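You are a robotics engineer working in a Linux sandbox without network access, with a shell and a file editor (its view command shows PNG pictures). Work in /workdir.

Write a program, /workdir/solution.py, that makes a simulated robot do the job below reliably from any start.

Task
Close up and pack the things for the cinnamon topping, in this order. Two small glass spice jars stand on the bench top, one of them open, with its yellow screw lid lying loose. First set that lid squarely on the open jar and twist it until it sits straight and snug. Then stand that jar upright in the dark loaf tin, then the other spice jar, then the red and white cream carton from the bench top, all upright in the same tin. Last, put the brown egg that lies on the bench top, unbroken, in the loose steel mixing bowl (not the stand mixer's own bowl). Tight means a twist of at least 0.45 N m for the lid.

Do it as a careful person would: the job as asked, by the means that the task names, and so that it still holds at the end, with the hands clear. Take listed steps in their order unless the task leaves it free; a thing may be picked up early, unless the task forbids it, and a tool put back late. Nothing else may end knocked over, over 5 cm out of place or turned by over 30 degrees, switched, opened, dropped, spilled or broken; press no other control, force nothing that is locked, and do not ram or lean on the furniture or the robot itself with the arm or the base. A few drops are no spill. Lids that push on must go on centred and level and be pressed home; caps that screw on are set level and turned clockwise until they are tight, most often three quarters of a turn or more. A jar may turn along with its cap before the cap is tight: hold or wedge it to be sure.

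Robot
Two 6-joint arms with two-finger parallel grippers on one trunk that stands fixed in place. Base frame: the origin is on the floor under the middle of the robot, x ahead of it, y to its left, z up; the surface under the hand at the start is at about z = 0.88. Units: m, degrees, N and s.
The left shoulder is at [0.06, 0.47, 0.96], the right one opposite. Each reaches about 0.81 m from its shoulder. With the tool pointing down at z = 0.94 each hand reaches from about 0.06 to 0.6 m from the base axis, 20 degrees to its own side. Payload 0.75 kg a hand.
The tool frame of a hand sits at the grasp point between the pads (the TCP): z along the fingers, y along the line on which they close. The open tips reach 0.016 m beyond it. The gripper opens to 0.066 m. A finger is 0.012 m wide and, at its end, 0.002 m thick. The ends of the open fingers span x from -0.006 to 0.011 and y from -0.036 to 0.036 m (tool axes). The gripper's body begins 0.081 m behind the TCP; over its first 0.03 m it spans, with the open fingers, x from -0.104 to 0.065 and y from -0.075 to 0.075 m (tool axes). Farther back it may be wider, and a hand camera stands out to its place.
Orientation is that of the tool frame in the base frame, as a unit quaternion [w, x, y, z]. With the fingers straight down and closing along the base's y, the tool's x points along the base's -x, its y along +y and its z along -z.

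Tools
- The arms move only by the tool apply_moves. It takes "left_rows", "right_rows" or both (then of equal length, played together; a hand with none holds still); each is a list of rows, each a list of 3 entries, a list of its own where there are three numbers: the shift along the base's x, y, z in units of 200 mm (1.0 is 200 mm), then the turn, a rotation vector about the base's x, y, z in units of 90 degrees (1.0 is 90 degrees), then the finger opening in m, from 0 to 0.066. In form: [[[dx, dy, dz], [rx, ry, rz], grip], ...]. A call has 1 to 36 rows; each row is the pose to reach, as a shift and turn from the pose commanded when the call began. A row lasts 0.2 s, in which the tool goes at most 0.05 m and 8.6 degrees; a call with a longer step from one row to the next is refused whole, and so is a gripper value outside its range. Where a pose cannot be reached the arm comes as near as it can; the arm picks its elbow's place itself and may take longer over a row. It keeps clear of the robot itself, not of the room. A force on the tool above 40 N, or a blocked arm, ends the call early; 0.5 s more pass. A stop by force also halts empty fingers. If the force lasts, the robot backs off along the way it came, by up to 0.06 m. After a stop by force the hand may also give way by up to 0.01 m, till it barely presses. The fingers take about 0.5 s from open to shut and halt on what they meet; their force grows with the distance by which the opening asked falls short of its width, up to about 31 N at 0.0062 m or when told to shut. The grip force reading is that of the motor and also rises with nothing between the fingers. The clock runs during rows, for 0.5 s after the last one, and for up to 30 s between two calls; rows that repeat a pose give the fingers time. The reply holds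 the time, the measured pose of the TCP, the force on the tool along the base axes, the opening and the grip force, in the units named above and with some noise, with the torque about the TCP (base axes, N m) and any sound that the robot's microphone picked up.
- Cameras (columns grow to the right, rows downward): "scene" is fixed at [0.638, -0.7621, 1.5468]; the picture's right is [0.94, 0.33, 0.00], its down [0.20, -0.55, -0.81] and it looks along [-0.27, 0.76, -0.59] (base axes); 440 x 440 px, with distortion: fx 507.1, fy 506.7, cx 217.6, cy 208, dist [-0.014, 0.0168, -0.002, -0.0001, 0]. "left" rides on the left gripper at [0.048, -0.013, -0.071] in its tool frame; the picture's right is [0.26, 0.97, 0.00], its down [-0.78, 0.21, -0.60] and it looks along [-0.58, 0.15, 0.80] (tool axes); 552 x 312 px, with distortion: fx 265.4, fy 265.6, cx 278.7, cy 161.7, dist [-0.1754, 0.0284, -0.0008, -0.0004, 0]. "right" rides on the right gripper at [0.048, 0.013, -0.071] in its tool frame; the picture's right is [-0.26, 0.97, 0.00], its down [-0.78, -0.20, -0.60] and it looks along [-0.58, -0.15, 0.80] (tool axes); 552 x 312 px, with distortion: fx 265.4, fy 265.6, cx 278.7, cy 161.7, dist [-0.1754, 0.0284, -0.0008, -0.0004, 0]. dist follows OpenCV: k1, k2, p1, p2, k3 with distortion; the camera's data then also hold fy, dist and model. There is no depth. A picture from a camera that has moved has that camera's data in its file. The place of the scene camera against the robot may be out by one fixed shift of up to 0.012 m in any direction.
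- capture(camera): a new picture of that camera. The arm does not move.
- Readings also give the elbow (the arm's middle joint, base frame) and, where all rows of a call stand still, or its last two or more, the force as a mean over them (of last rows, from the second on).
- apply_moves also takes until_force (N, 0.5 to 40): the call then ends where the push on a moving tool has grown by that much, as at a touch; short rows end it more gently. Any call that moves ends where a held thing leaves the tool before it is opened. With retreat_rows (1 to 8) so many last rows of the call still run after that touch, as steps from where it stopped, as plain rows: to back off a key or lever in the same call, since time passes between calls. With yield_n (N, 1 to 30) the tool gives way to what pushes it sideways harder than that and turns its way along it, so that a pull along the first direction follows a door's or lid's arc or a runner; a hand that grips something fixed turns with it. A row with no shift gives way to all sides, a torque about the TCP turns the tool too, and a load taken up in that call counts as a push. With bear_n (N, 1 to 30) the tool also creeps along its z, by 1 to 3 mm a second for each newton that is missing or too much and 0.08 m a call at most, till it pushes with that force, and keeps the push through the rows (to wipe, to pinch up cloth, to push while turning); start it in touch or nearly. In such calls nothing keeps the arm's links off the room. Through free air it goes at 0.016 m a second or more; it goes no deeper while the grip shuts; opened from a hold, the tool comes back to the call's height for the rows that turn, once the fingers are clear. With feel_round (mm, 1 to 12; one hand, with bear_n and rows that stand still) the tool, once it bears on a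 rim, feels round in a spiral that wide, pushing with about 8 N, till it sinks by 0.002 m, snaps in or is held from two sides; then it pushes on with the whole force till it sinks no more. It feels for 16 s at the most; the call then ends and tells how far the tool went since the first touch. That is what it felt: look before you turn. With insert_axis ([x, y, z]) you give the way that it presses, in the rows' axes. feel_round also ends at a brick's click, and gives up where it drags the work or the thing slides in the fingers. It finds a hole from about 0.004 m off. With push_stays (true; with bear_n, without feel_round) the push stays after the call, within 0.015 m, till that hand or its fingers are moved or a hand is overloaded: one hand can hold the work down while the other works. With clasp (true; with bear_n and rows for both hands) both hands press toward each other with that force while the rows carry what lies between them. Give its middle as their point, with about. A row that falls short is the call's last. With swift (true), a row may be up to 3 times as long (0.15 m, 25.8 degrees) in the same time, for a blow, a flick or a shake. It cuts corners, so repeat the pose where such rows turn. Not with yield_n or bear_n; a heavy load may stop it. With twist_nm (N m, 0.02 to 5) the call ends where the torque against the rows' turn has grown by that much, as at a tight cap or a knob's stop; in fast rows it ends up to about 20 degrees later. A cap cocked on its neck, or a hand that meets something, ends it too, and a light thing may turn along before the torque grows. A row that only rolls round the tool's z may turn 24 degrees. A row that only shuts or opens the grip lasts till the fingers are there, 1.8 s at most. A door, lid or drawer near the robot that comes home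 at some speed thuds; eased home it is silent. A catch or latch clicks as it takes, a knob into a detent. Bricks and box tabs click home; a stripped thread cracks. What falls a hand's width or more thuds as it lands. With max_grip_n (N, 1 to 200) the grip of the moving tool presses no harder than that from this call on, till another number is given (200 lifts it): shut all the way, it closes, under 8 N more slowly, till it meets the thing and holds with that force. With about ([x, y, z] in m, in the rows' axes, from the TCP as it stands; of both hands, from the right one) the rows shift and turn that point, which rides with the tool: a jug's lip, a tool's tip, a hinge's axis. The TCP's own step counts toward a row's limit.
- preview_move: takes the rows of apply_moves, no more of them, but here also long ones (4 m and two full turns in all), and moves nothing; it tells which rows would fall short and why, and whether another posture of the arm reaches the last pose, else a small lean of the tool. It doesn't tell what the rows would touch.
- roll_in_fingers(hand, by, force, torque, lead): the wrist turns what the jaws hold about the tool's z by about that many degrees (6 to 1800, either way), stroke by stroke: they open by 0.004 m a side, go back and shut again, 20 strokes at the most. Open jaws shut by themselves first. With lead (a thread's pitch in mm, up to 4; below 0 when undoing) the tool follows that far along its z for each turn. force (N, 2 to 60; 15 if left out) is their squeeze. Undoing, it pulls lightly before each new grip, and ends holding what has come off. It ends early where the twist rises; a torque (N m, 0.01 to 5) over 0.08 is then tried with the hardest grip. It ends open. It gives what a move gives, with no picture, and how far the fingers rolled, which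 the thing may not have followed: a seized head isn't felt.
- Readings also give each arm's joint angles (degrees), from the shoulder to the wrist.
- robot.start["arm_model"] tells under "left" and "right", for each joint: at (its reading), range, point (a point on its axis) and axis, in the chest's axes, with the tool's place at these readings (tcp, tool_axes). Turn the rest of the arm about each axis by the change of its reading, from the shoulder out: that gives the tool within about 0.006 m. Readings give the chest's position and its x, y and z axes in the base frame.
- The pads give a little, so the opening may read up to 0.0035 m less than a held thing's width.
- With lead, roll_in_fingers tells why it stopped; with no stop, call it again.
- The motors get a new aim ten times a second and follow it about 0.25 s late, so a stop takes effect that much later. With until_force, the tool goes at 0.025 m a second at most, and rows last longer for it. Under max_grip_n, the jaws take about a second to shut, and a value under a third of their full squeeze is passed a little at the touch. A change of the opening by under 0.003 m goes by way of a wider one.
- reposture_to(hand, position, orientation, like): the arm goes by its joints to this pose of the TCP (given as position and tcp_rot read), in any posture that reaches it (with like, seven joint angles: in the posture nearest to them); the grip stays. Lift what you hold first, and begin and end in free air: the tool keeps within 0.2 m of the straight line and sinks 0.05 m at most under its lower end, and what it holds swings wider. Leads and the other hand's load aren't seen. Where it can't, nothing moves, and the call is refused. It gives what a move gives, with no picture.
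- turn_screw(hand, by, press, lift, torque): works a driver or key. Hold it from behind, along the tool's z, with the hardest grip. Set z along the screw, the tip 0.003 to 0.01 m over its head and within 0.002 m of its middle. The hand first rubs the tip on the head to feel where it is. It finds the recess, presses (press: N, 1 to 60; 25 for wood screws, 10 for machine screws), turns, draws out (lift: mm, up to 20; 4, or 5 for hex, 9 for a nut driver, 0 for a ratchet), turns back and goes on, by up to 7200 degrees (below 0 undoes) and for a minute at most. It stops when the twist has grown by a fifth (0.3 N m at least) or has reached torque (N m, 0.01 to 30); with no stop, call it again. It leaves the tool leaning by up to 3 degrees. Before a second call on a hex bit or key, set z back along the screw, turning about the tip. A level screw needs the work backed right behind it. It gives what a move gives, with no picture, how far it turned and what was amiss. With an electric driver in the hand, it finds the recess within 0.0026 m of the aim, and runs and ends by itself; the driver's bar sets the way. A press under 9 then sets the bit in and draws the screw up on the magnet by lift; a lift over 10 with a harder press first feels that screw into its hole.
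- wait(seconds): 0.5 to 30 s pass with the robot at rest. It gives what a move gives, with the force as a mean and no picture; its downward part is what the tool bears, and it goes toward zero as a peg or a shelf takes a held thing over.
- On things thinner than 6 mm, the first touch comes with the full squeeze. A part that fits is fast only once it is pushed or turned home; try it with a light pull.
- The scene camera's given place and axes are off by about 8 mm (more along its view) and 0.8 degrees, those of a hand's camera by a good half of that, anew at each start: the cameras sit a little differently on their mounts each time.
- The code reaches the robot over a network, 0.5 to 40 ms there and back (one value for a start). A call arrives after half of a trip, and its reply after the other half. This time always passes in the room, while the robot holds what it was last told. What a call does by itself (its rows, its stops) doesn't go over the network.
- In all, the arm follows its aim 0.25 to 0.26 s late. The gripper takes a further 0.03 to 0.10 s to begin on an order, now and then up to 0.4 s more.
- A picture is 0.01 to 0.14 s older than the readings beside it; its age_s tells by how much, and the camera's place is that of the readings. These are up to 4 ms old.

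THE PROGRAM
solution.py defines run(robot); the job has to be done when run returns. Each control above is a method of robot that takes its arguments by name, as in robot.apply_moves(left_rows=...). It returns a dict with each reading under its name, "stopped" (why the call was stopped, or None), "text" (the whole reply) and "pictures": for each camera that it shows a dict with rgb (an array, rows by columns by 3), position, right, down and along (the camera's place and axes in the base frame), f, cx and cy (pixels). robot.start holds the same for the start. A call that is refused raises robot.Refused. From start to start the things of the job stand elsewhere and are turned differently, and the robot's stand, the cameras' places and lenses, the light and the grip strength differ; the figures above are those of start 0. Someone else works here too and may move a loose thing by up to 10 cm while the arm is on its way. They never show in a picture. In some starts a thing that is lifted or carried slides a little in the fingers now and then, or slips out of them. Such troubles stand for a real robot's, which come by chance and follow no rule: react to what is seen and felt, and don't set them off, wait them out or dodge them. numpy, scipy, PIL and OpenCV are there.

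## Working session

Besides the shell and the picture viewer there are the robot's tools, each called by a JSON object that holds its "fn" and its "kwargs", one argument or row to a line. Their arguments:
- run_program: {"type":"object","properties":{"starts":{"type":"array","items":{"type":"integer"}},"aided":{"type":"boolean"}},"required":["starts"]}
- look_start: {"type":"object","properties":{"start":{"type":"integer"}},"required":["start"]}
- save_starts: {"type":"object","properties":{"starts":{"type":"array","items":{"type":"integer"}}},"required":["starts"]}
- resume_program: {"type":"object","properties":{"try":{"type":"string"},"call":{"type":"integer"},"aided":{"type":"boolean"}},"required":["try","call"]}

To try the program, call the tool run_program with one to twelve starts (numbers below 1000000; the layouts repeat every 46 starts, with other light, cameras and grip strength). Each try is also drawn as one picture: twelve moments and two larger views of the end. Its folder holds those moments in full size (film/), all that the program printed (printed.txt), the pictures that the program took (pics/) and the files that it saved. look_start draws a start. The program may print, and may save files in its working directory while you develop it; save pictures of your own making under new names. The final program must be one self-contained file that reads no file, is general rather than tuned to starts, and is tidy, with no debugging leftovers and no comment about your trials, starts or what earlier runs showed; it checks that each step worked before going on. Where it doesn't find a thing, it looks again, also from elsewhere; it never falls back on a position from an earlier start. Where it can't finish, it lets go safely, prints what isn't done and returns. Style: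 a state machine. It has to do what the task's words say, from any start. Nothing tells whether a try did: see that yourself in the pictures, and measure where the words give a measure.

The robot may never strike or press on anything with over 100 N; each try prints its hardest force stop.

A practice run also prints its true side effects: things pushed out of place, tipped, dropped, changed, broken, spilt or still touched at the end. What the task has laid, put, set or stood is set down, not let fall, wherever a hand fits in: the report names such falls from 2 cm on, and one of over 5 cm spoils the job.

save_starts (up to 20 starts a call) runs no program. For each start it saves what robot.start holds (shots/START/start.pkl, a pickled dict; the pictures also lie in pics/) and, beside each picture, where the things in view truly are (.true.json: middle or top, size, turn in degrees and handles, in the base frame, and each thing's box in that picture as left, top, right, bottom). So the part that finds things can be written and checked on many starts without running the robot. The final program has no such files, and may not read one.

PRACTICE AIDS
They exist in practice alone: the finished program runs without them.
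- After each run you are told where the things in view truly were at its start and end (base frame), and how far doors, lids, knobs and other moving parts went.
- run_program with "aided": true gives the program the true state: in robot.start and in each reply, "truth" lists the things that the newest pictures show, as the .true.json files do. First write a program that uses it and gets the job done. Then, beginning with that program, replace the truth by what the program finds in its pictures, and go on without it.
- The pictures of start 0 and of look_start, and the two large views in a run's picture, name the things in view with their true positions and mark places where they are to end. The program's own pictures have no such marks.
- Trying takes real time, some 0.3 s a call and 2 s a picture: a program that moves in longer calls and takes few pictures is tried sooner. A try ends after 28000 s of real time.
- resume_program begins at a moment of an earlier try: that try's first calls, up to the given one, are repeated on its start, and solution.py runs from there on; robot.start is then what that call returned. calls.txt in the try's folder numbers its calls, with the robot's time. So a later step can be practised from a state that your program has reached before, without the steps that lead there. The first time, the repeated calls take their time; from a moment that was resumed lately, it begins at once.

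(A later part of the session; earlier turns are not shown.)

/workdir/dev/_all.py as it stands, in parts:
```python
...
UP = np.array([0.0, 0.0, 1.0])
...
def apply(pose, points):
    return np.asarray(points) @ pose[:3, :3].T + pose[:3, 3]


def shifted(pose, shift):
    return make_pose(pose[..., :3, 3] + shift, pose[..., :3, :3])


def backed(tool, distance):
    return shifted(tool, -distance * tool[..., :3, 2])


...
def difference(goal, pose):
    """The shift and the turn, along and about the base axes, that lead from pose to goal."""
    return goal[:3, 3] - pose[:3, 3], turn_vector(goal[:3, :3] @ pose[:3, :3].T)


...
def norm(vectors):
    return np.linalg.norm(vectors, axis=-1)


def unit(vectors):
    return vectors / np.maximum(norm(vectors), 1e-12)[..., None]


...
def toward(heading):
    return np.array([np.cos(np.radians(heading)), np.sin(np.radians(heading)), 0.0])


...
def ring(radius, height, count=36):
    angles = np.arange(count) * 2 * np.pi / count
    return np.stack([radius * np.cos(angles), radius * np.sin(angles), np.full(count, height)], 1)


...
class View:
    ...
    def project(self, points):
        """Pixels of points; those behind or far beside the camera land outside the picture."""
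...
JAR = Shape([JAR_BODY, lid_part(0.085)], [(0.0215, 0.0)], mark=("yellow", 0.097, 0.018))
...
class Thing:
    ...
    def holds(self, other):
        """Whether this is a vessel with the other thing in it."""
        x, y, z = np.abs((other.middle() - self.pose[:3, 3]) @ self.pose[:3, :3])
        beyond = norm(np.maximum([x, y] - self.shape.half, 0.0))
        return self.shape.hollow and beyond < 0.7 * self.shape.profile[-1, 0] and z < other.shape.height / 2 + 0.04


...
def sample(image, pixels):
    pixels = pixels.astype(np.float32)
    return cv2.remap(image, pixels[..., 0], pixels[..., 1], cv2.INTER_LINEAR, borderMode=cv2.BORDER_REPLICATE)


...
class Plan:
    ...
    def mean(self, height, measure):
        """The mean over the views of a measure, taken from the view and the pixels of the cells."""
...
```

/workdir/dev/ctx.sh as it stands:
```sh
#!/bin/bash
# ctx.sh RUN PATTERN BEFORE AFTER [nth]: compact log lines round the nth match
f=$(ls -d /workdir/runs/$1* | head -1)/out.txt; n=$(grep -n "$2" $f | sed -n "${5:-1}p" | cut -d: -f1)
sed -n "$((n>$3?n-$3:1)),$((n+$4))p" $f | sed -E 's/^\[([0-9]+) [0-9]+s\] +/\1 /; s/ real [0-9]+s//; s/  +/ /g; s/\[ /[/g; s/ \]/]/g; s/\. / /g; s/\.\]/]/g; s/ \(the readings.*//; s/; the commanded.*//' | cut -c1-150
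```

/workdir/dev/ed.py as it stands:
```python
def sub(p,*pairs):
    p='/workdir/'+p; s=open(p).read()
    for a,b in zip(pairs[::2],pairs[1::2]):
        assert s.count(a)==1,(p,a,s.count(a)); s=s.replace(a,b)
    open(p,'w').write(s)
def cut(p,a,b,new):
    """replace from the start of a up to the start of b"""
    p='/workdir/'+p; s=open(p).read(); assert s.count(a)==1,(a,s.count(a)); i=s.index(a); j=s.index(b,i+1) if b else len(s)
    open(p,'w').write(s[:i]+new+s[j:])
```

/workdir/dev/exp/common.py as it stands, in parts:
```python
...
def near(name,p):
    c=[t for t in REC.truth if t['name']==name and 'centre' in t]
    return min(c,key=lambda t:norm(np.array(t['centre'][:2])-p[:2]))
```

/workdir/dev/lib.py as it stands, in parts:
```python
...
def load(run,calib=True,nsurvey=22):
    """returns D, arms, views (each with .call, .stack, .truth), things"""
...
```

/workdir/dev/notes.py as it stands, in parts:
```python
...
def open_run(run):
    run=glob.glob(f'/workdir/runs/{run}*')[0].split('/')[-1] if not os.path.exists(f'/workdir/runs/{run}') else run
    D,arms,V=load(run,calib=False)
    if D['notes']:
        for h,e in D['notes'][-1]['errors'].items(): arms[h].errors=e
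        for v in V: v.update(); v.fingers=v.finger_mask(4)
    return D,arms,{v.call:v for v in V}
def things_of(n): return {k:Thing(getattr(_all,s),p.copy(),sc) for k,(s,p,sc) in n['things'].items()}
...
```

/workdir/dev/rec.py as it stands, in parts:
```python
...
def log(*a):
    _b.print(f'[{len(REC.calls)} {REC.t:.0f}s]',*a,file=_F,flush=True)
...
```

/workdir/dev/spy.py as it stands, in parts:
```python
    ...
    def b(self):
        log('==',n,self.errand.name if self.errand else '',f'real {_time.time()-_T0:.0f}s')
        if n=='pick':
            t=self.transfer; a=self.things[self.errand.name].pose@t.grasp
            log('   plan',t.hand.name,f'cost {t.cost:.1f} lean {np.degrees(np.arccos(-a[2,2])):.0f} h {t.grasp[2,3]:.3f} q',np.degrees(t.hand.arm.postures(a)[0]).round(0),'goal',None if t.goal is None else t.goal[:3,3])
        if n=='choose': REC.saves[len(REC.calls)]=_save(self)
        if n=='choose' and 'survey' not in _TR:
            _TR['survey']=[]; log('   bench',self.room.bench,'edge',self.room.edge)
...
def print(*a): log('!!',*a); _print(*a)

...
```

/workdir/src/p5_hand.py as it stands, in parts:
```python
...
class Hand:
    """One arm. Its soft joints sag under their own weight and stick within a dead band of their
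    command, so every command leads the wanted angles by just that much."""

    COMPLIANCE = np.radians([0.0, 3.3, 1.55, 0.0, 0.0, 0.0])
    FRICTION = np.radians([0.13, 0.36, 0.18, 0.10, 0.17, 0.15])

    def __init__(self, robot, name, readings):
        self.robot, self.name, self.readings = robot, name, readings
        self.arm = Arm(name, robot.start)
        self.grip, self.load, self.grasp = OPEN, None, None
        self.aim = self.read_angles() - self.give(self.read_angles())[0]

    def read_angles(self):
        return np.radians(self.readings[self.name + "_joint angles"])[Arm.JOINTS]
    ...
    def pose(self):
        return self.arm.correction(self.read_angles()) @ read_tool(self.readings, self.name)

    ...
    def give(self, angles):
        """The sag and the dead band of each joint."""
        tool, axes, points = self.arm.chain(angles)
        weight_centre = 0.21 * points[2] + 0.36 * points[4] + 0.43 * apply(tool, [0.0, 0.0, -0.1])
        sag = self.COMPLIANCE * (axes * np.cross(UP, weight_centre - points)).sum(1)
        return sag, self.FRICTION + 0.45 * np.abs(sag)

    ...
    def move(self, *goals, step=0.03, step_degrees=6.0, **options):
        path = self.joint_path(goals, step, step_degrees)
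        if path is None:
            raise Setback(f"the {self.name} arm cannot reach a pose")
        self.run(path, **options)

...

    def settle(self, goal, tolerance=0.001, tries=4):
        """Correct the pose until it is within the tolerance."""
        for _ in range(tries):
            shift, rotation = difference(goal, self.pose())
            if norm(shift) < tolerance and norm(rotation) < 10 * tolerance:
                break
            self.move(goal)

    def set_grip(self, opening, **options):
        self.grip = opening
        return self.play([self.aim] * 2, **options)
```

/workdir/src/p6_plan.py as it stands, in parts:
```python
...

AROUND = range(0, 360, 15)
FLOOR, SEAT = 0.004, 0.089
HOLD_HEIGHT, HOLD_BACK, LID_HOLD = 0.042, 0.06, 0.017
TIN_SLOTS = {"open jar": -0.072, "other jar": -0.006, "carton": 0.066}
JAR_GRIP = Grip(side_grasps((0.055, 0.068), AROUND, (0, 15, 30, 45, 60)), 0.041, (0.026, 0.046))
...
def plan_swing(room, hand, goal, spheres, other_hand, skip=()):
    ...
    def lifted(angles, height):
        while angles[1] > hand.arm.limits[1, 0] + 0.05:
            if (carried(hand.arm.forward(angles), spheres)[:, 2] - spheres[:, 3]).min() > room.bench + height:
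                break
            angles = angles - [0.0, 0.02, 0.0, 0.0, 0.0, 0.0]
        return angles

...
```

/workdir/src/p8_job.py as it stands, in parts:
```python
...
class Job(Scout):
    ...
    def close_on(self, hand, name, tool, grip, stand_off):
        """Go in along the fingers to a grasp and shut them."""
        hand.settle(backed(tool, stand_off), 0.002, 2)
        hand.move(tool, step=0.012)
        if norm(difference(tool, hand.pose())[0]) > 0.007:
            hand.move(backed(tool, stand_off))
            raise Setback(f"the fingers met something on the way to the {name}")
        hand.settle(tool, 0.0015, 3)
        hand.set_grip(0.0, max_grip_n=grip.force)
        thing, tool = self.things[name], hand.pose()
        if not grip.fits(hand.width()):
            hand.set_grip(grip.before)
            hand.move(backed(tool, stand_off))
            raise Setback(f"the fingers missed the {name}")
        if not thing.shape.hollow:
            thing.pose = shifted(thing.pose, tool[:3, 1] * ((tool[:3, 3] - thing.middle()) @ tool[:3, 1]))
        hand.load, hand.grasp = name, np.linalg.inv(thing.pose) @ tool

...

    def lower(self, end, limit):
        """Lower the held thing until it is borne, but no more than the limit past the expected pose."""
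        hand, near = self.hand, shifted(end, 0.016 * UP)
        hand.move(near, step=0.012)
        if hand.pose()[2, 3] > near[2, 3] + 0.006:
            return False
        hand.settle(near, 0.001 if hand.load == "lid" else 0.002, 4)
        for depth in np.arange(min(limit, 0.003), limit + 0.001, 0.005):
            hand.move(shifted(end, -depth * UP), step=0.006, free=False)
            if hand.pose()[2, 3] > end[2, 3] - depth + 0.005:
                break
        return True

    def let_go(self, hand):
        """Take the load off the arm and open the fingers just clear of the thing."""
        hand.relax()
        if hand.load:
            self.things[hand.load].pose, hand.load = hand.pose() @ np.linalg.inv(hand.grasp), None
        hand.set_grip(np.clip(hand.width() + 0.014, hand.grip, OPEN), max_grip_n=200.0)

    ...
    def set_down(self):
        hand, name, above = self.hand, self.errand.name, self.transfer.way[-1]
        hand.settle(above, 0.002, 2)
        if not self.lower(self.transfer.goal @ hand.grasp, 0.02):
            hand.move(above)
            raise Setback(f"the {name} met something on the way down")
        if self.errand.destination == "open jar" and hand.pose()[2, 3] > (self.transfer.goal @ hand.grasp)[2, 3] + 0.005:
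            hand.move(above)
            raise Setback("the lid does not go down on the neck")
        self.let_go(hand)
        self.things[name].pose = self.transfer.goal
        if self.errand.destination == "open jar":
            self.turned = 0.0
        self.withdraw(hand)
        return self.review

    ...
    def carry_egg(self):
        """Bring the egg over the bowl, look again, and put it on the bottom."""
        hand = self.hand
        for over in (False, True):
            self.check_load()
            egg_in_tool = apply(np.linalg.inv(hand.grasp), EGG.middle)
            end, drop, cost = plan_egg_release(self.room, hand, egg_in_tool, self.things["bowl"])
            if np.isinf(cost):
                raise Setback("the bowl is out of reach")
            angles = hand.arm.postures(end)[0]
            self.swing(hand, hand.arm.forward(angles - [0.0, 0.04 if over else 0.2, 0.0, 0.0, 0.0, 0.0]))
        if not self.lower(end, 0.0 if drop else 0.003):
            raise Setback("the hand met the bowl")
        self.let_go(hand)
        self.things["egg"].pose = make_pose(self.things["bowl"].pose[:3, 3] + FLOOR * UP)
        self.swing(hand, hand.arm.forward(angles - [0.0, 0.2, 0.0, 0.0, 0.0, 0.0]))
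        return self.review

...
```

View /workdir/m1.png

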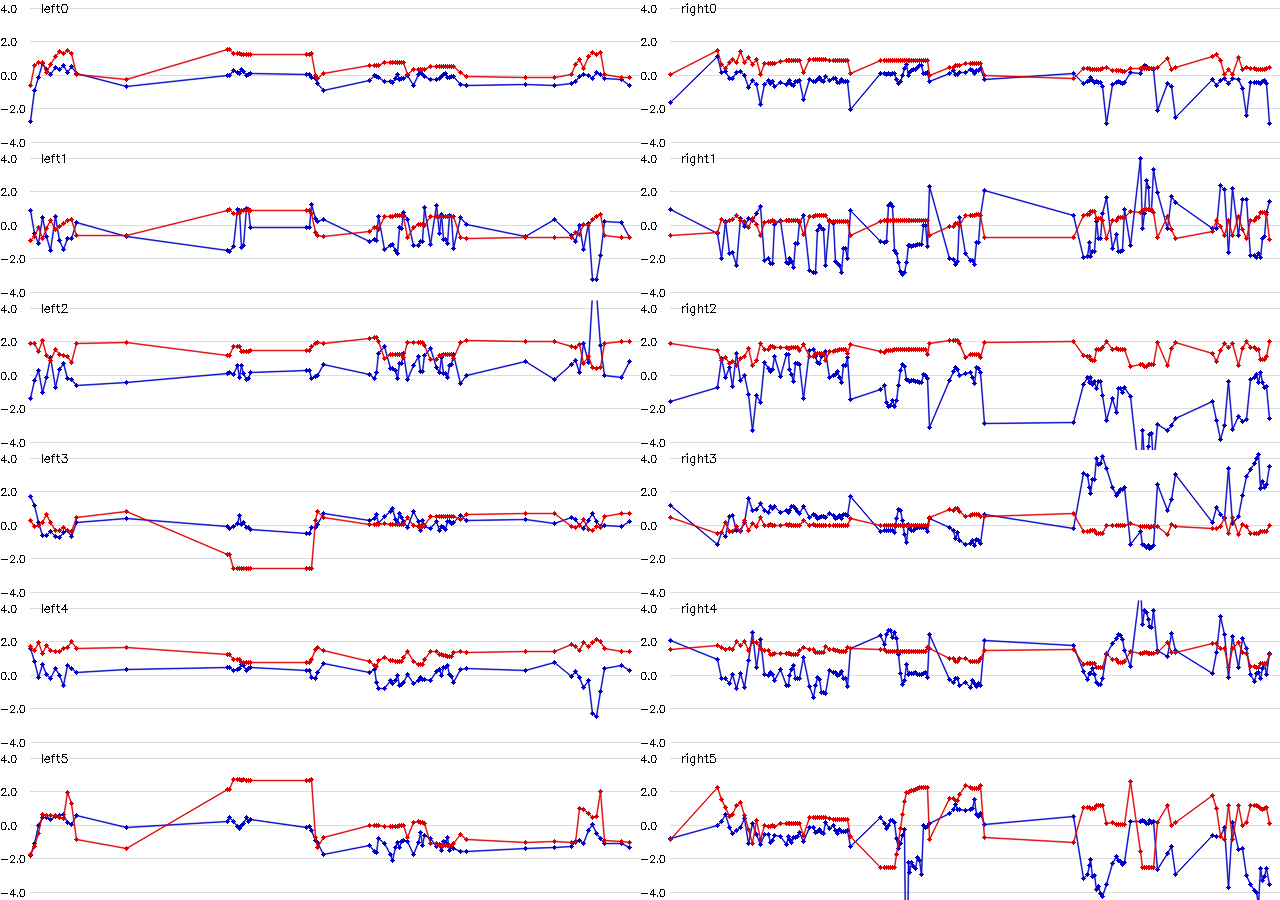

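```bash
cd /workdir/dev/v21 && cat > an.py <<'EOF'
import pickle,glob,numpy as np
np.set_printoptions(precision=2,suppress=True,linewidth=200)
def short(m): return not m['stop'] and m['free'] and np.abs(m['path'][-1]-m['path'][0]).max()<.45 and len(m['path'])<12
for f in sorted(glob.glob('021*.pkl')):
    M=pickle.load(open(f,'rb'))
    for h in ('left','right'):
        R=[m for m in M if m['hand']==h]; line=f[4:-4].ljust(8)+h[0]
        for j in range(6):
            A=[];b=[]
            for p,m in zip(R,R[1:]):
                if not short(m) or not p['free'] or p['stop'] or p['load']!=m['load']: continue
                if abs(m['lead'][j])<1 or abs(m['q'][j]-m['path'][0][j])<np.radians(.05): continue
                A.append([(m['lead'][j]-m['lead0'][j])*m['band'][j]]); b.append(m['q'][j]-m['path'][-1][j])
            if len(b)<3: continue
            A=np.degrees(A);b=np.degrees(b); c=np.linalg.lstsq(A,b,rcond=None)[0]
            line+=f" |{len(b):2d} s{1-c[0]:.2f} {b.std():.2f}>{(b-A@c).std():.2f}"
        print(line)
import sys
M=pickle.load(open('021_start0.pkl','rb'))
for m in M:
    if m['hand']=='right' and 50<m['k']<150: print(m['k'],str(m['load'])[:4].ljust(4),'S' if short(m) else ' ','d',np.degrees(m['path'][-1]-m['path'][0])[:5],'l0',m['lead0'][1:3],'l',m['lead'][1:3],'miss',np.degrees(m['q']-m['path'][-1])[:5],'band',np.degrees(m['band'])[1:3])
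EOF
python3 an.py | sed -E 's/ +/ /g'
```

```text
start0 l |17 s1.51 0.21>0.18 |21 s1.33 0.37>0.23 |22 s0.85 0.32>0.32 |24 s1.41 0.31>0.30 |22 s0.66 0.27>0.26 |22 s0.82 0.29>0.29
start0 r |22 s0.99 0.17>0.17 |29 s1.23 0.39>0.32 |29 s0.84 0.63>0.62 |23 s0.34 0.19>0.17 |33 s0.74 0.49>0.49 |29 s0.21 0.34>0.28
start10 l |27 s1.00 0.18>0.18 |36 s1.24 0.49>0.41 |34 s1.66 0.83>0.79 |36 s1.61 0.43>0.42 |34 s1.32 0.42>0.41 |36 s1.52 0.57>0.56
start10 r |24 s0.85 0.14>0.14 |21 s1.10 0.16>0.13 |27 s1.05 0.30>0.30 |23 s0.96 0.25>0.25 |29 s1.05 0.24>0.24 |22 s1.05 0.21>0.21
start12 l |16 s1.40 0.12>0.11 |19 s1.04 0.22>0.22 |19 s1.26 0.34>0.33 |19 s1.23 0.28>0.28 |17 s0.87 0.25>0.25 |20 s0.56 0.32>0.30
start12 r |23 s0.38 0.15>0.11 |28 s1.11 0.25>0.23 |32 s1.07 0.42>0.42 |25 s0.10 0.31>0.27 |32 s1.29 0.30>0.29 |30 s0.52 0.32>0.30
start4 l |12 s1.12 0.21>0.21 |13 s1.16 0.27>0.18 |13 s0.85 0.35>0.34 |13 s1.25 0.21>0.21 |12 s1.29 0.28>0.27 |12 s-0.10 0.31>0.24
start4 r |17 s1.16 0.14>0.14 |17 s1.13 0.24>0.22 |17 s0.90 0.35>0.35 |17 s0.51 0.24>0.23 |20 s0.61 0.25>0.22 |20 s0.88 0.31>0.30
start5 l |20 s0.90 0.24>0.24 |19 s1.09 0.47>0.46 |24 s0.67 0.85>0.82 |22 s1.16 0.29>0.29 |23 s-0.05 0.57>0.51 |23 s1.13 0.39>0.39
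start5 r |27 s0.95 0.18>0.17 |36 s1.20 0.51>0.47 |43 s1.35 0.53>0.50 |36 s0.88 0.21>0.21 |41 s0.61 0.40>0.39 |38 s1.16 0.26>0.25
start7 l |21 s1.24 0.24>0.23 |21 s1.23 0.45>0.42 |22 s1.28 0.44>0.43 |24 s1.27 0.31>0.31 |26 s0.77 0.26>0.25 |23 s0.91 0.49>0.49
start7 r |26 s1.21 0.38>0.38 |31 s1.06 0.37>0.37 |35 s1.35 0.52>0.50 |26 s0.82 0.27>0.27 |35 s1.12 0.35>0.35 |32 s1.08 0.41>0.41
51 None S d [-0.14 0.35 0.05 -0.06 0.11] l0 [ 1. -1.] l [ 1. -0.04] miss [-0.16 0.08 -0.05 0.19 -0.16] band [0.85 0.35]
52 None S d [ 0.33 7.18 4.66 -0.11 -11.71] l0 [ 1. -0.04] l [1. 1.] miss [ 0.15 0.45 -0.23 0.04 0.05] band [0.88 0.34]
53 None S d [-0.15 -0.45 0.23 -0.04 -0.05] l0 [1. 1.] l [-1. 1.] miss [-0.04 0.34 0.39 -0.03 -0.54] band [0.88 0.34]
54 None S d [ 0.04 -0.34 -0.39 0.03 0.54] l0 [-1. 1.] l [-1. -1.] miss [-0.11 0.25 -0.31 -0.15 0.51] band [0.88 0.34]
56 open S d [ 0.02 -1.95 -3.76 -0.06 5.55] l0 [-0.82 -0.98] l [-1. -1.] miss [-0.03 -0.19 0.68 0.04 -0.34] band [0.88 0.35]
59 open d [ 20.99 10.06 -14.95 -1.71 6.36] l0 [-1. -1.] l [ 1. -1.] miss [-0.22 -0.12 -0.71 0.16 0.18] band [0.96 0.35]
62 open S d [ 0.21 -0.33 0.45 -0.17 0.2 ] l0 [ 1. -0.99] l [-1. 1.] miss [-0.01 0.38 -0.18 -0.04 0.34] band [0.95 0.35]
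63 open S d [ 0.01 -0.38 0.18 0.04 -0.34] l0 [-0.99 1. ] l [-1. 1.] miss [ 0.22 0.17 0.02 -0.19 -0.07] band [0.95 0.35]
64 open S d [-0.22 0.76 2.7 0.17 -3.58] l0 [-1. 1.] l [1. 1.] miss [-0.06 -0.76 0.13 0.21 -0.13] band [0.96 0.35]
65 open S d [ 0.06 0.76 -0.13 -0.21 0.13] l0 [1. 1.] l [ 1. -1.] miss [ 0. -0.03 0.12 -0.23 -0.17] band [0.96 0.35]
66 open d [-0. 1.07 2.04 0.21 -3.03] l0 [ 1. -1.] l [1. 1.] miss [-0.05 -0.21 -0.54 0.26 0.27] band [0.96 0.35]
67 open d [ 0.05 0.51 1.07 -0.26 -1.1 ] l0 [1. 1.] l [1. 1.] miss [-0.05 -0.67 -0.6 0.26 -0.05] band [0.96 0.34]
70 None S d [ 0. -2.81 -10.31 0.02 13.12] l0 [ 0.09 -0.31] l [-1. -1.] miss [ 0.01 0.07 0.56 -0.05 -0.21] band [0.95 0.35]
72 None d [-65.93 -51.94 28.48 31.03 24.6 ] l0 [-1. -1.] l [-1. 1.] miss [ 0.44 0.77 -1.12 -0.06 0.28] band [0.53 0.34]
75 None d [ 57.87 47.9 -14.97 -30.75 -19.39] l0 [-0.97 1. ] l [ 1. -1.] miss [ 0.5 -0.63 0.39 -0.07 -0.64] band [0.9 0.34]
77 None S d [-0.54 0.54 -0.32 0.07 0.66] l0 [ 1. -0.99] l [ 1. -1.] miss [-0.01 -0.2 0.17 0.11 0.23] band [0.9 0.34]
78 None S d [ 0.01 3.93 6.36 -0.11 -10.49] l0 [ 1. -1.] l [1. 1.] miss [-0.12 0.26 -0.18 -0.01 0.08] band [0.91 0.33]
80 lid S d [ 0.25 -5.67 -16.27 0.01 21.79] l0 [1. 0.3] l [-1. -1.] miss [-0.15 0.41 0.34 -0.07 -0.08] band [0.9 0.35]
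83 lid S d [ 7.59 15.62 -24.17 0.08 7.81] l0 [-0.99 -1. ] l [ 1. -1.] miss [ 0.16 -1. 0.68 0.09 -0.35] band [1.01 0.35]
85 lid S d [-0.23 1.43 -2.37 -0.14 0.55] l0 [ 0.99 -1. ] l [ 1. -1.] miss [ 0.05 0.67 -1.12 -0.14 0.61] band [1.01 0.35]
86 lid S d [-0.05 -1.09 5.89 0.14 -4.97] l0 [ 1. -1.] l [-1. 1.] miss [ 0.02 0.33 0.04 -0.24 -0.14] band [1.01 0.35]
87 lid S d [-0.02 -0.33 -0.04 0.24 0.14] l0 [-0.99 1. ] l [-1. 0.15] miss [-0.02 -0.13 0.33 0.25 -0.28] band [1.01 0.35]
88 lid d [ 0.02 0.12 3.33 -0.25 -3.36] l0 [-1. 0.15] l [1. 1.] miss [-0.06 -0.35 -0.16 0.08 -0.02] band [1.01 0.35]
89 lid d [ 0.06 0.39 1.04 -0.08 -0.91] l0 [1. 1.] l [1. 1.] miss [-0.01 -0.74 -0.41 0.04 -0.06] band [1.01 0.35]
92 None S d [ 0. 2.27 -18.25 -0. 15.98] l0 [ 0.26 -1. ] l [ 1. -1.] miss [-0.04 -0.58 0.46 0.03 -0.04] band [1.01 0.34]
94 None d [-70.38 -65.07 62.45 36.47 -7.55] l0 [ 1. -1.] l [-1. 1.] miss [ 0.28 0.56 -0.47 -0.18 0.05] band [0.53 0.34]
106 None d [ 70.18 65.62 -55.86 -36.29 3.14] l0 [-0.27 -0.21] l [ 1. -1.] miss [ 0.02 0.93 -1.63 0.17 0.72] band [1.02 0.35]
108 None S d [ 0.06 -0.48 8.48 -0.17 -8.02] l0 [ 1. -1.] l [-0.6 1. ] miss [ 0.04 -0.26 1.86 0.05 -1.24] band [1.02 0.35]
109 None S d [ -0.04 1.02 -10.81 -0.05 9.43] l0 [-0.61 1. ] l [ 1. -1.] miss [-0.04 -0.57 -0.5 0.01 0.94] band [1.02 0.34]
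114 None d [-66.2 -65.06 56.02 31.39 -3.78] l0 [ 0.9 -0.26] l [-1. 1.] miss [ 0.63 0.06 0.29 -0.74 -0.38] band [0.53 0.34]
128 None d [ 65.88 65.89 -56.02 -30.9 3.31] l0 [-0.23 -0.34] l [ 1. -1.] miss [ 0.04 0.82 -1.76 0.3 1.36] band [1.02 0.34]
130 None S d [-0.16 -1.01 1.89 -0.3 -1.29] l0 [ 1. -1.] l [-1. 1.] miss [-0.02 0.26 0.22 -0.05 -0.35] band [1.02 0.34]
131 None S d [ 0.02 -0.26 -0.22 0.05 0.35] l0 [-0.99 1. ] l [-1. -1.] miss [-0.04 -0.22 0.2 -0. -0.26] band [1.02 0.34]
132 None S d [ 0.04 -0.54 8.76 0. -7.94] l0 [-1. -1.] l [-0.74 1. ] miss [-0.01 0.12 0.04 -0.05 0.12] band [1.02 0.35]
134 lid d [ 0. 0.03 1.47 -0. -1.51] l0 [-0.69 0.88] l [-0.02 1. ] miss [-0.02 -0.71 -0.29 0.04 0.26] band [1.02 0.35]
```

```bash
cd /workdir/dev && cat > moved.py <<'EOF'
"""moved.py GLOB: jumps of things in the truth of aided runs while no gripper is near"""
import pickle,glob,sys,numpy as np
for d in sorted(glob.glob(f'/workdir/runs/{sys.argv[1]}*')):
    try: D=pickle.load(open(d+'/log.pkl','rb'))
    except Exception: continue
    if 'calls' not in D: continue
    seen={}; near=[]; out=[]
    for k,(n,kw,r,st) in enumerate([('',{},D['start'],[])]+D['calls']):
        for h in ('left','right'):
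            if h+'_position' in r and r[h+'_width']<.058: near.append(np.array(r[h+'_position']))
        for t in r.get('truth') or []:
            if 'centre' not in t: continue
            c=np.array(t['centre']); key=(t['name'],tuple(t['size'])); L=seen.setdefault(key,[])
            if L and min(np.linalg.norm(c-o) for o in L)>.015 and k>0:
                if not near or min(np.linalg.norm(c-p) for p in near)>.11:
                    if not(len(L)==1 and t['name'] in('lid','spice jar') and k<45): out.append(f"{k} {t['name']} {t['centre']} from {L[-1]} {st[2:5]}")
            if not L or min(np.linalg.norm(c-o) for o in L)>.003: L.append(c)
    out=[o for o in out if any(x in o for x in(' lid ','spice jar','carton',' egg ','loaf tin','steel mix'))]
    print(d.split('/')[-1],len(D['calls']),*out[:4],sep='\n   ' if out else ' ')
EOF
python3 moved.py 0[012] 2>&1 | cut -c1-170 | tail -70
```

```text
Traceback (most recent call last):
  File "/workdir/dev/moved.py", line 13, in <module>
    c=np.array(t['centre']); key=(t['name'],tuple(t['size'])); L=seen.setdefault(key,[])
                                                  ~^^^^^^^^
KeyError: 'size'
```

```bash
cd /workdir/dev && sed -i "s/tuple(t\['size'\])/tuple(t.get('size',()))/" moved.py && python3 moved.py 0[012] 2>&1 | cut -c1-170 | tail -70
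```

```text
007_start0 47
007_start1 47
007_start10 47
007_start12 47
007_start17 47
007_start2 47
007_start27 47
007_start6 47
008_start0 54
009_start0 13
010_start0
   11
   9 lid [0.264, 0.007, 0.889] from [0.299 0.19  0.974] ['move', 'run', 'run']
011_start0 117
012_start0 131
012_start3 131
012_start7 131
013_start0 46
014_start0 38
015_start0 90
016_start0 98
017_start2 101
018_start2 244
018_start6 123
019_start10 240
019_start12 128
019_start2 339
019_start6 219
020_start6
   137
   74 spice jar [0.289, 0.227, 0.93] from [ 0.27  -0.129  0.93 ] ['g', 'run', 'travel']
   74 lid [0.289, 0.227, 0.974] from [ 0.27  -0.129  0.977] ['g', 'run', 'travel']
021_start0 272
021_start1 588
021_start10 320
021_start12
   308
   301 egg [0.767, -0.185, 0.904] from [ 0.69  -0.225  0.904] ['g', 'run', 'move']
021_start3 504
021_start4 212
021_start5 316
021_start7 304
```

```bash
cd /workdir && cp -r src dev/v21/src && cat > /tmp/e1.py <<'EOF'
import sys; sys.path.insert(0,'dev')
from ed import *
sub('src/p5_hand.py',
'''    FRICTION = np.radians([0.13, 0.36, 0.18, 0.10, 0.17, 0.15])
''','''    FRICTION = np.radians([0.14, 0.42, 0.2, 0.1, 0.15, 0.12])
''',
'self.FRICTION + 0.45 * np.abs(sag)','self.FRICTION + 0.52 * np.abs(sag)')
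cut('src/p5_hand.py','    def settle(','    def set_grip','''    def settle(self, goal, tolerance, tries=2):
        """Correct the pose until it is within the tolerance."""
        for _ in range(tries):
            shift, rotation = difference(goal, self.pose())
            if norm(shift) < tolerance and norm(rotation) < 10 * tolerance:
                break
            self.move(goal)

    def approach(self, goal, tolerance):
        """Go straight to a pose, the last bit by itself, and settle there. Returns whether the way was free."""
        way = unit(difference(goal, self.pose())[0])
        before = shifted(goal, -0.012 * way)
        self.move(before, step=0.012)
        if difference(before, self.pose())[0] @ way > 0.012:
            return False
        self.move(goal, step=0.012)
        for limit in (0.008, 0.006, 0.006):
            if difference(goal, self.pose())[0] @ way > limit:
                return False
            self.settle(goal, tolerance, 1)
        return True

''')
sub('src/p6_plan.py',
'            angles = angles - [0.0, 0.02, 0.0, 0.0, 0.0, 0.0]\n','            angles = angles + 0.02 * RISE\n',
'AROUND = range(0, 360, 15)\n','''AROUND = range(0, 360, 15)
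# The elbow goes a little with the shoulder, since their friction, if opposed, reads as a large force.
RISE = np.array([0.0, -1.0, -0.05, 0.0, 0.0, 0.0])
''')
sub('src/p8_job.py',
'''        hand.settle(backed(tool, stand_off), 0.002, 2)
        hand.move(tool, step=0.012)
        if norm(difference(tool, hand.pose())[0]) > 0.007:
''','''        hand.settle(backed(tool, stand_off), 0.003)
        if not hand.approach(tool, 0.0015):
''',
'        hand.settle(tool, 0.0015, 3)\n','',
'hand.settle(above, 0.002, 2)','hand.settle(above, 0.003)',
'angles - [0.0, 0.04 if over else 0.2, 0.0, 0.0, 0.0, 0.0]','angles + (0.09 if over else 0.2) * RISE',
'angles - [0.0, 0.2, 0.0, 0.0, 0.0, 0.0]','angles + 0.2 * RISE')
cut('src/p8_job.py','    def lower(','    def let_go','''    def lower(self, end, limit):
        """Lower the held thing until it is borne, but no more than the limit past the expected pose."""
        hand = self.hand
        if not hand.approach(shifted(end, 0.014 * UP), {"lid": 0.001, "egg": 0.004}.get(hand.load, 0.002)):
            return False
        for depth in np.arange(min(limit, 0.003), limit + 0.001, 0.005):
            level = hand.pose()[2, 3]
            hand.move(shifted(end, -depth * UP), step=0.006, free=False)
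            if hand.pose()[2, 3] > max(level - 0.003, end[2, 3] - depth + 0.004):
                break
        return True

''')
EOF
python3 /tmp/e1.py; dev/ctx.sh 021_start1 "does not go down" 22 32
```

```text
96 l [0.2206 0.052 1.2592] err [0.6 2 -0.8] 0.5 F [-1 8 -6] w 0.0661 
97 truth lid [0.309, -0.12, 1.019] -90.0 0
98 l [0.2307 0.0495 1.1913] err [0.7 -0.5 1.3] 0.8 F [-1 1 0] w 0.0661 
100 l [0.1996 -0.0006 1.1172] err [-0.4 -0.6 -2.8] 0.6 F [2 -8 8] w 0.0661 
102 l [0.2689 0.3808 1.1705] err [-1.1 0.8 0.5] 0.4 F [8 -1 9] w 0.0661 
102 find egg 10 NOT FOUND
102 !! Setback in carry: the egg cannot be found
102 == recover lid
102 == carry lid
103 load lid [103] w 0.0382 slid(tool) [-0.2 -0.1 0.2] [0 0.5 -0] [0.3054 -0.1177 1.0128] tilt1 s0.65 
103 sight open jar [103] d [6.6 -1.4 -0.3] [0.2916 -0.0464 0.8824] tilt0 s0.27 NOT SEEN
104 track open jar [104] d [2 1 -2] 0.54 wide [2 3 -1] 0.48
105 r [0.2857 -0.0462 1.0335] err [-0.4 -1.1 0.2] 0.5 F [-9 -19 -9] w 0.0382 
106 truth lid [0.288, -0.049, 1.02] -90.0 1
106 load lid [106] w 0.0382 slid(tool) [0.1 0.1 0.1] [-0 -0.4 0] [0.2846 -0.0459 1.013] tilt1 s0.47 
106 sight open jar [106] d [1.6 2.8 1.5] [0.2866 -0.0422 0.8842] tilt0 s0.50 
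106 == set_down lid
107 r [0.2881 -0.0418 1.0342] err [0.4 0.4 0.7] 0.3 F [-10 -21 -10] w 0.0382 
108 r [0.2877 -0.0411 1.009] err [-0 1.1 -0.8] 0.5 F [11 22 5] w 0.0382 
109 r [0.288 -0.0426 1.0092] err [0.3 -0.4 -0.5] 0.3 F [8 14 1] w 0.0382 
110 r [0.2876 -0.0417 1.0019] err [-0.1 0.5 11.2] 1.3 F [7 15 16] w 0.0382 press 
111 r [0.2873 -0.0427 1.0343] err [-0.4 -0.4 0.8] 0.5 F [-11 -21 -9] w 0.0382 
111 !! Setback in set_down: the lid does not go down on the neck
111 == recover lid
111 == carry lid
112 truth lid [0.29, -0.045, 1.021] -90.0 1
112 load lid [112] w 0.0382 slid(tool) [-0.1 -0 0] [-0 0.3 0] [0.2864 -0.0425 1.0138] tilt0 s0.44 
112 sight open jar [112] d [0.4 0.3 -1.3] [0.2869 -0.0419 0.8829] tilt0 s0.47 
112 == set_down lid
113 r [0.2882 -0.0429 1.0077] err [0.2 -0.9 -0.7] 0.2 F [8 15 6] w 0.0382 
114 r [0.2879 -0.0416 1.0095] err [-0.1 0.4 1.1] 0.2 F [1 1 -3] w 0.0382 
115 r [0.2884 -0.042 1.0076] err [0.4 0 -0.8] 0.2 F [12 21 4] w 0.0382 
116 r [0.2877 -0.0418 1.0017] err [-0.3 0.2 12.3] 1.0 F [8 13 20] w 0.0382 press 
117 r [0.2864 -0.0438 1.0388] err [-1.6 -1.7 4.5] 0.3 F [-9 -21 -9] w 0.0382 
117 !! Setback in set_down: the lid does not go down on the neck
117 == recover lid
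117 == carry lid
118 truth lid [0.289, -0.046, 1.025] -90.0 1
118 load lid [118] w 0.0382 slid(tool) [0.4 -0.2 -0] [0 -0.5 -0] [0.2854 -0.0439 1.0183] tilt1 s0.42 
118 sight open jar [118] d [0.1 -0.2 -0.5] [0.287 -0.0421 0.8824] tilt0 s0.51 
118 == set_down lid
119 r [0.2891 -0.0415 1.0374] err [1.1 0.2 -1.4] 0.1 F [-11 -22 -10] w 0.0382 
120 r [0.2869 -0.0407 1.0039] err [-1.1 1 -4] 0.6 F [12 23 5] w 0.0382 
121 r [0.2872 -0.0414 1.0065] err [-0.9 0.3 -1.4] 0.4 F [0 1 -9] w 0.0382 
122 r [0.2896 -0.0413 1.0116] err [1.5 0.5 3.7] 0.8 F [9 18 4] w 0.0382 
123 r [0.2878 -0.0434 1.0076] err [-0.3 -1.7 -0.3] 0.3 F [3 4 6] w 0.0382 
124 r [0.2872 -0.0396 1.0077] err [-0.8 2.1 -0.2] 0.3 F [-7 -14 -5] w 0.0382 
125 r [0.2874 -0.0416 1.0019] err [-0.7 0.1 13] 1.3 F [8 18 12] w 0.0382 press 
126 r [0.289 -0.0422 1.039] err [1 -0.5 0.2] 0.2 F [-10 -21 -10] w 0.0382 
126 !! Setback in set_down: the lid does not go down on the neck
126 == recover lid
126 == carry lid
127 truth lid [0.291, -0.045, 1.026] -90.0 2
127 load lid [127] w 0.0382 slid(tool) [-0.2 0.4 -0] [-0 -0.6 0] [0.2878 -0.0422 1.0185] tilt1 s0.43 
129 r [0.2994 -0.1503 1.0362] err [-0.9 -0.2 -2.8] 0.5 F [11 15 6] w 0.0382 
```

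```bash
cd /workdir/dev && cat > t22.py <<'EOF'
from notes import *
def marked(th,v):
    colour,height,radius=th.shape.mark
    return sample(v.colours[colour],v.project(apply(th.pose,ring(radius/2,height,12)))[None]).mean()
rng=np.random.default_rng(0); A=collections.defaultdict(list); B=collections.defaultdict(list); Sc=collections.defaultdict(list)
for s in (0,1,3,4,5,7,10,12):
    D,arms,V=open_run(f'021_start{s}')
    for n in D['notes']:
        if n['kind']!='track': continue
        T=things_of(n); th=T[n['name']]
        if not th.shape.mark: continue
        key=n['name']+(' in' if any(o.holds(th) for o in T.values() if o is not th) else '')+(' J' if th.shape is JAR and n['name']=='open jar' else '')
        vs=[V[c] for c in n['views']]
        A[key].append(max(marked(th,v) for v in vs)); Sc[key].append(n['score'])
        for _ in range(3):
            t2=Thing(th.shape,shifted(th.pose,rng.uniform(.05,.1)*toward(rng.uniform(0,360)))); B[key].append(max(marked(t2,v) for v in vs))
for k in sorted(A):
    a,s=np.array(A[k]),np.array(Sc[k])
    print(k.ljust(16),len(a),'there',np.percentile(a,[0,5,25,50]),'moved',np.percentile(B[k],[50,90,97,100]),'edge',np.percentile(s,[0,5,25,50]),'low-edge marks',a[s<.38][:12])
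EOF
python3 t22.py
```

```text
carton           80 there [0.01 0.03 0.08 0.16] moved [0.   0.   0.11 0.51] edge [0.52 0.62 0.69 0.73] low-edge marks []
carton in        49 there [0.02 0.08 0.14 0.19] moved [0.   0.07 0.32 0.5 ] edge [0.46 0.56 0.64 0.66] low-edge marks []
egg              67 there [0.03 0.33 0.66 0.9 ] moved [0.   0.14 0.44 0.86] edge [0.25 0.33 0.55 0.66] low-edge marks [0.96 0.87 0.97 0.98 0.98 1.   0.64 0.75 0.94 0.85]
egg in           17 there [0. 0. 0. 0.] moved [0.04 0.21 0.61 0.66] edge [0.06 0.07 0.09 0.12] low-edge marks [0.9  0.   0.   0.   0.   0.   0.68 0.   0.   0.   0.   0.  ]
lid              28 there [0.42 0.59 1.   1.  ] moved [0.   0.01 0.24 0.99] edge [0.28 0.44 0.49 0.52] low-edge marks [0.42]
open jar         18 there [0.69 0.73 0.93 1.  ] moved [0.   0.13 0.55 1.  ] edge [0.38 0.44 0.5  0.54] low-edge marks []
open jar J       8 there [0.21 0.22 0.36 0.89] moved [0.   0.3  0.66 1.  ] edge [0.51 0.52 0.55 0.58] low-edge marks []
open jar in J    83 there [0.51 0.91 1.   1.  ] moved [0.   0.5  0.98 1.  ] edge [0.4  0.44 0.53 0.61] low-edge marks []
other jar        62 there [0.   0.   0.24 0.72] moved [0.   0.46 1.   1.  ] edge [0.13 0.49 0.61 0.66] low-edge marks [0.]
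other jar in     40 there [0.87 0.94 1.   1.  ] moved [0.   0.47 1.   1.  ] edge [0.43 0.46 0.59 0.61] low-edge marks []
```

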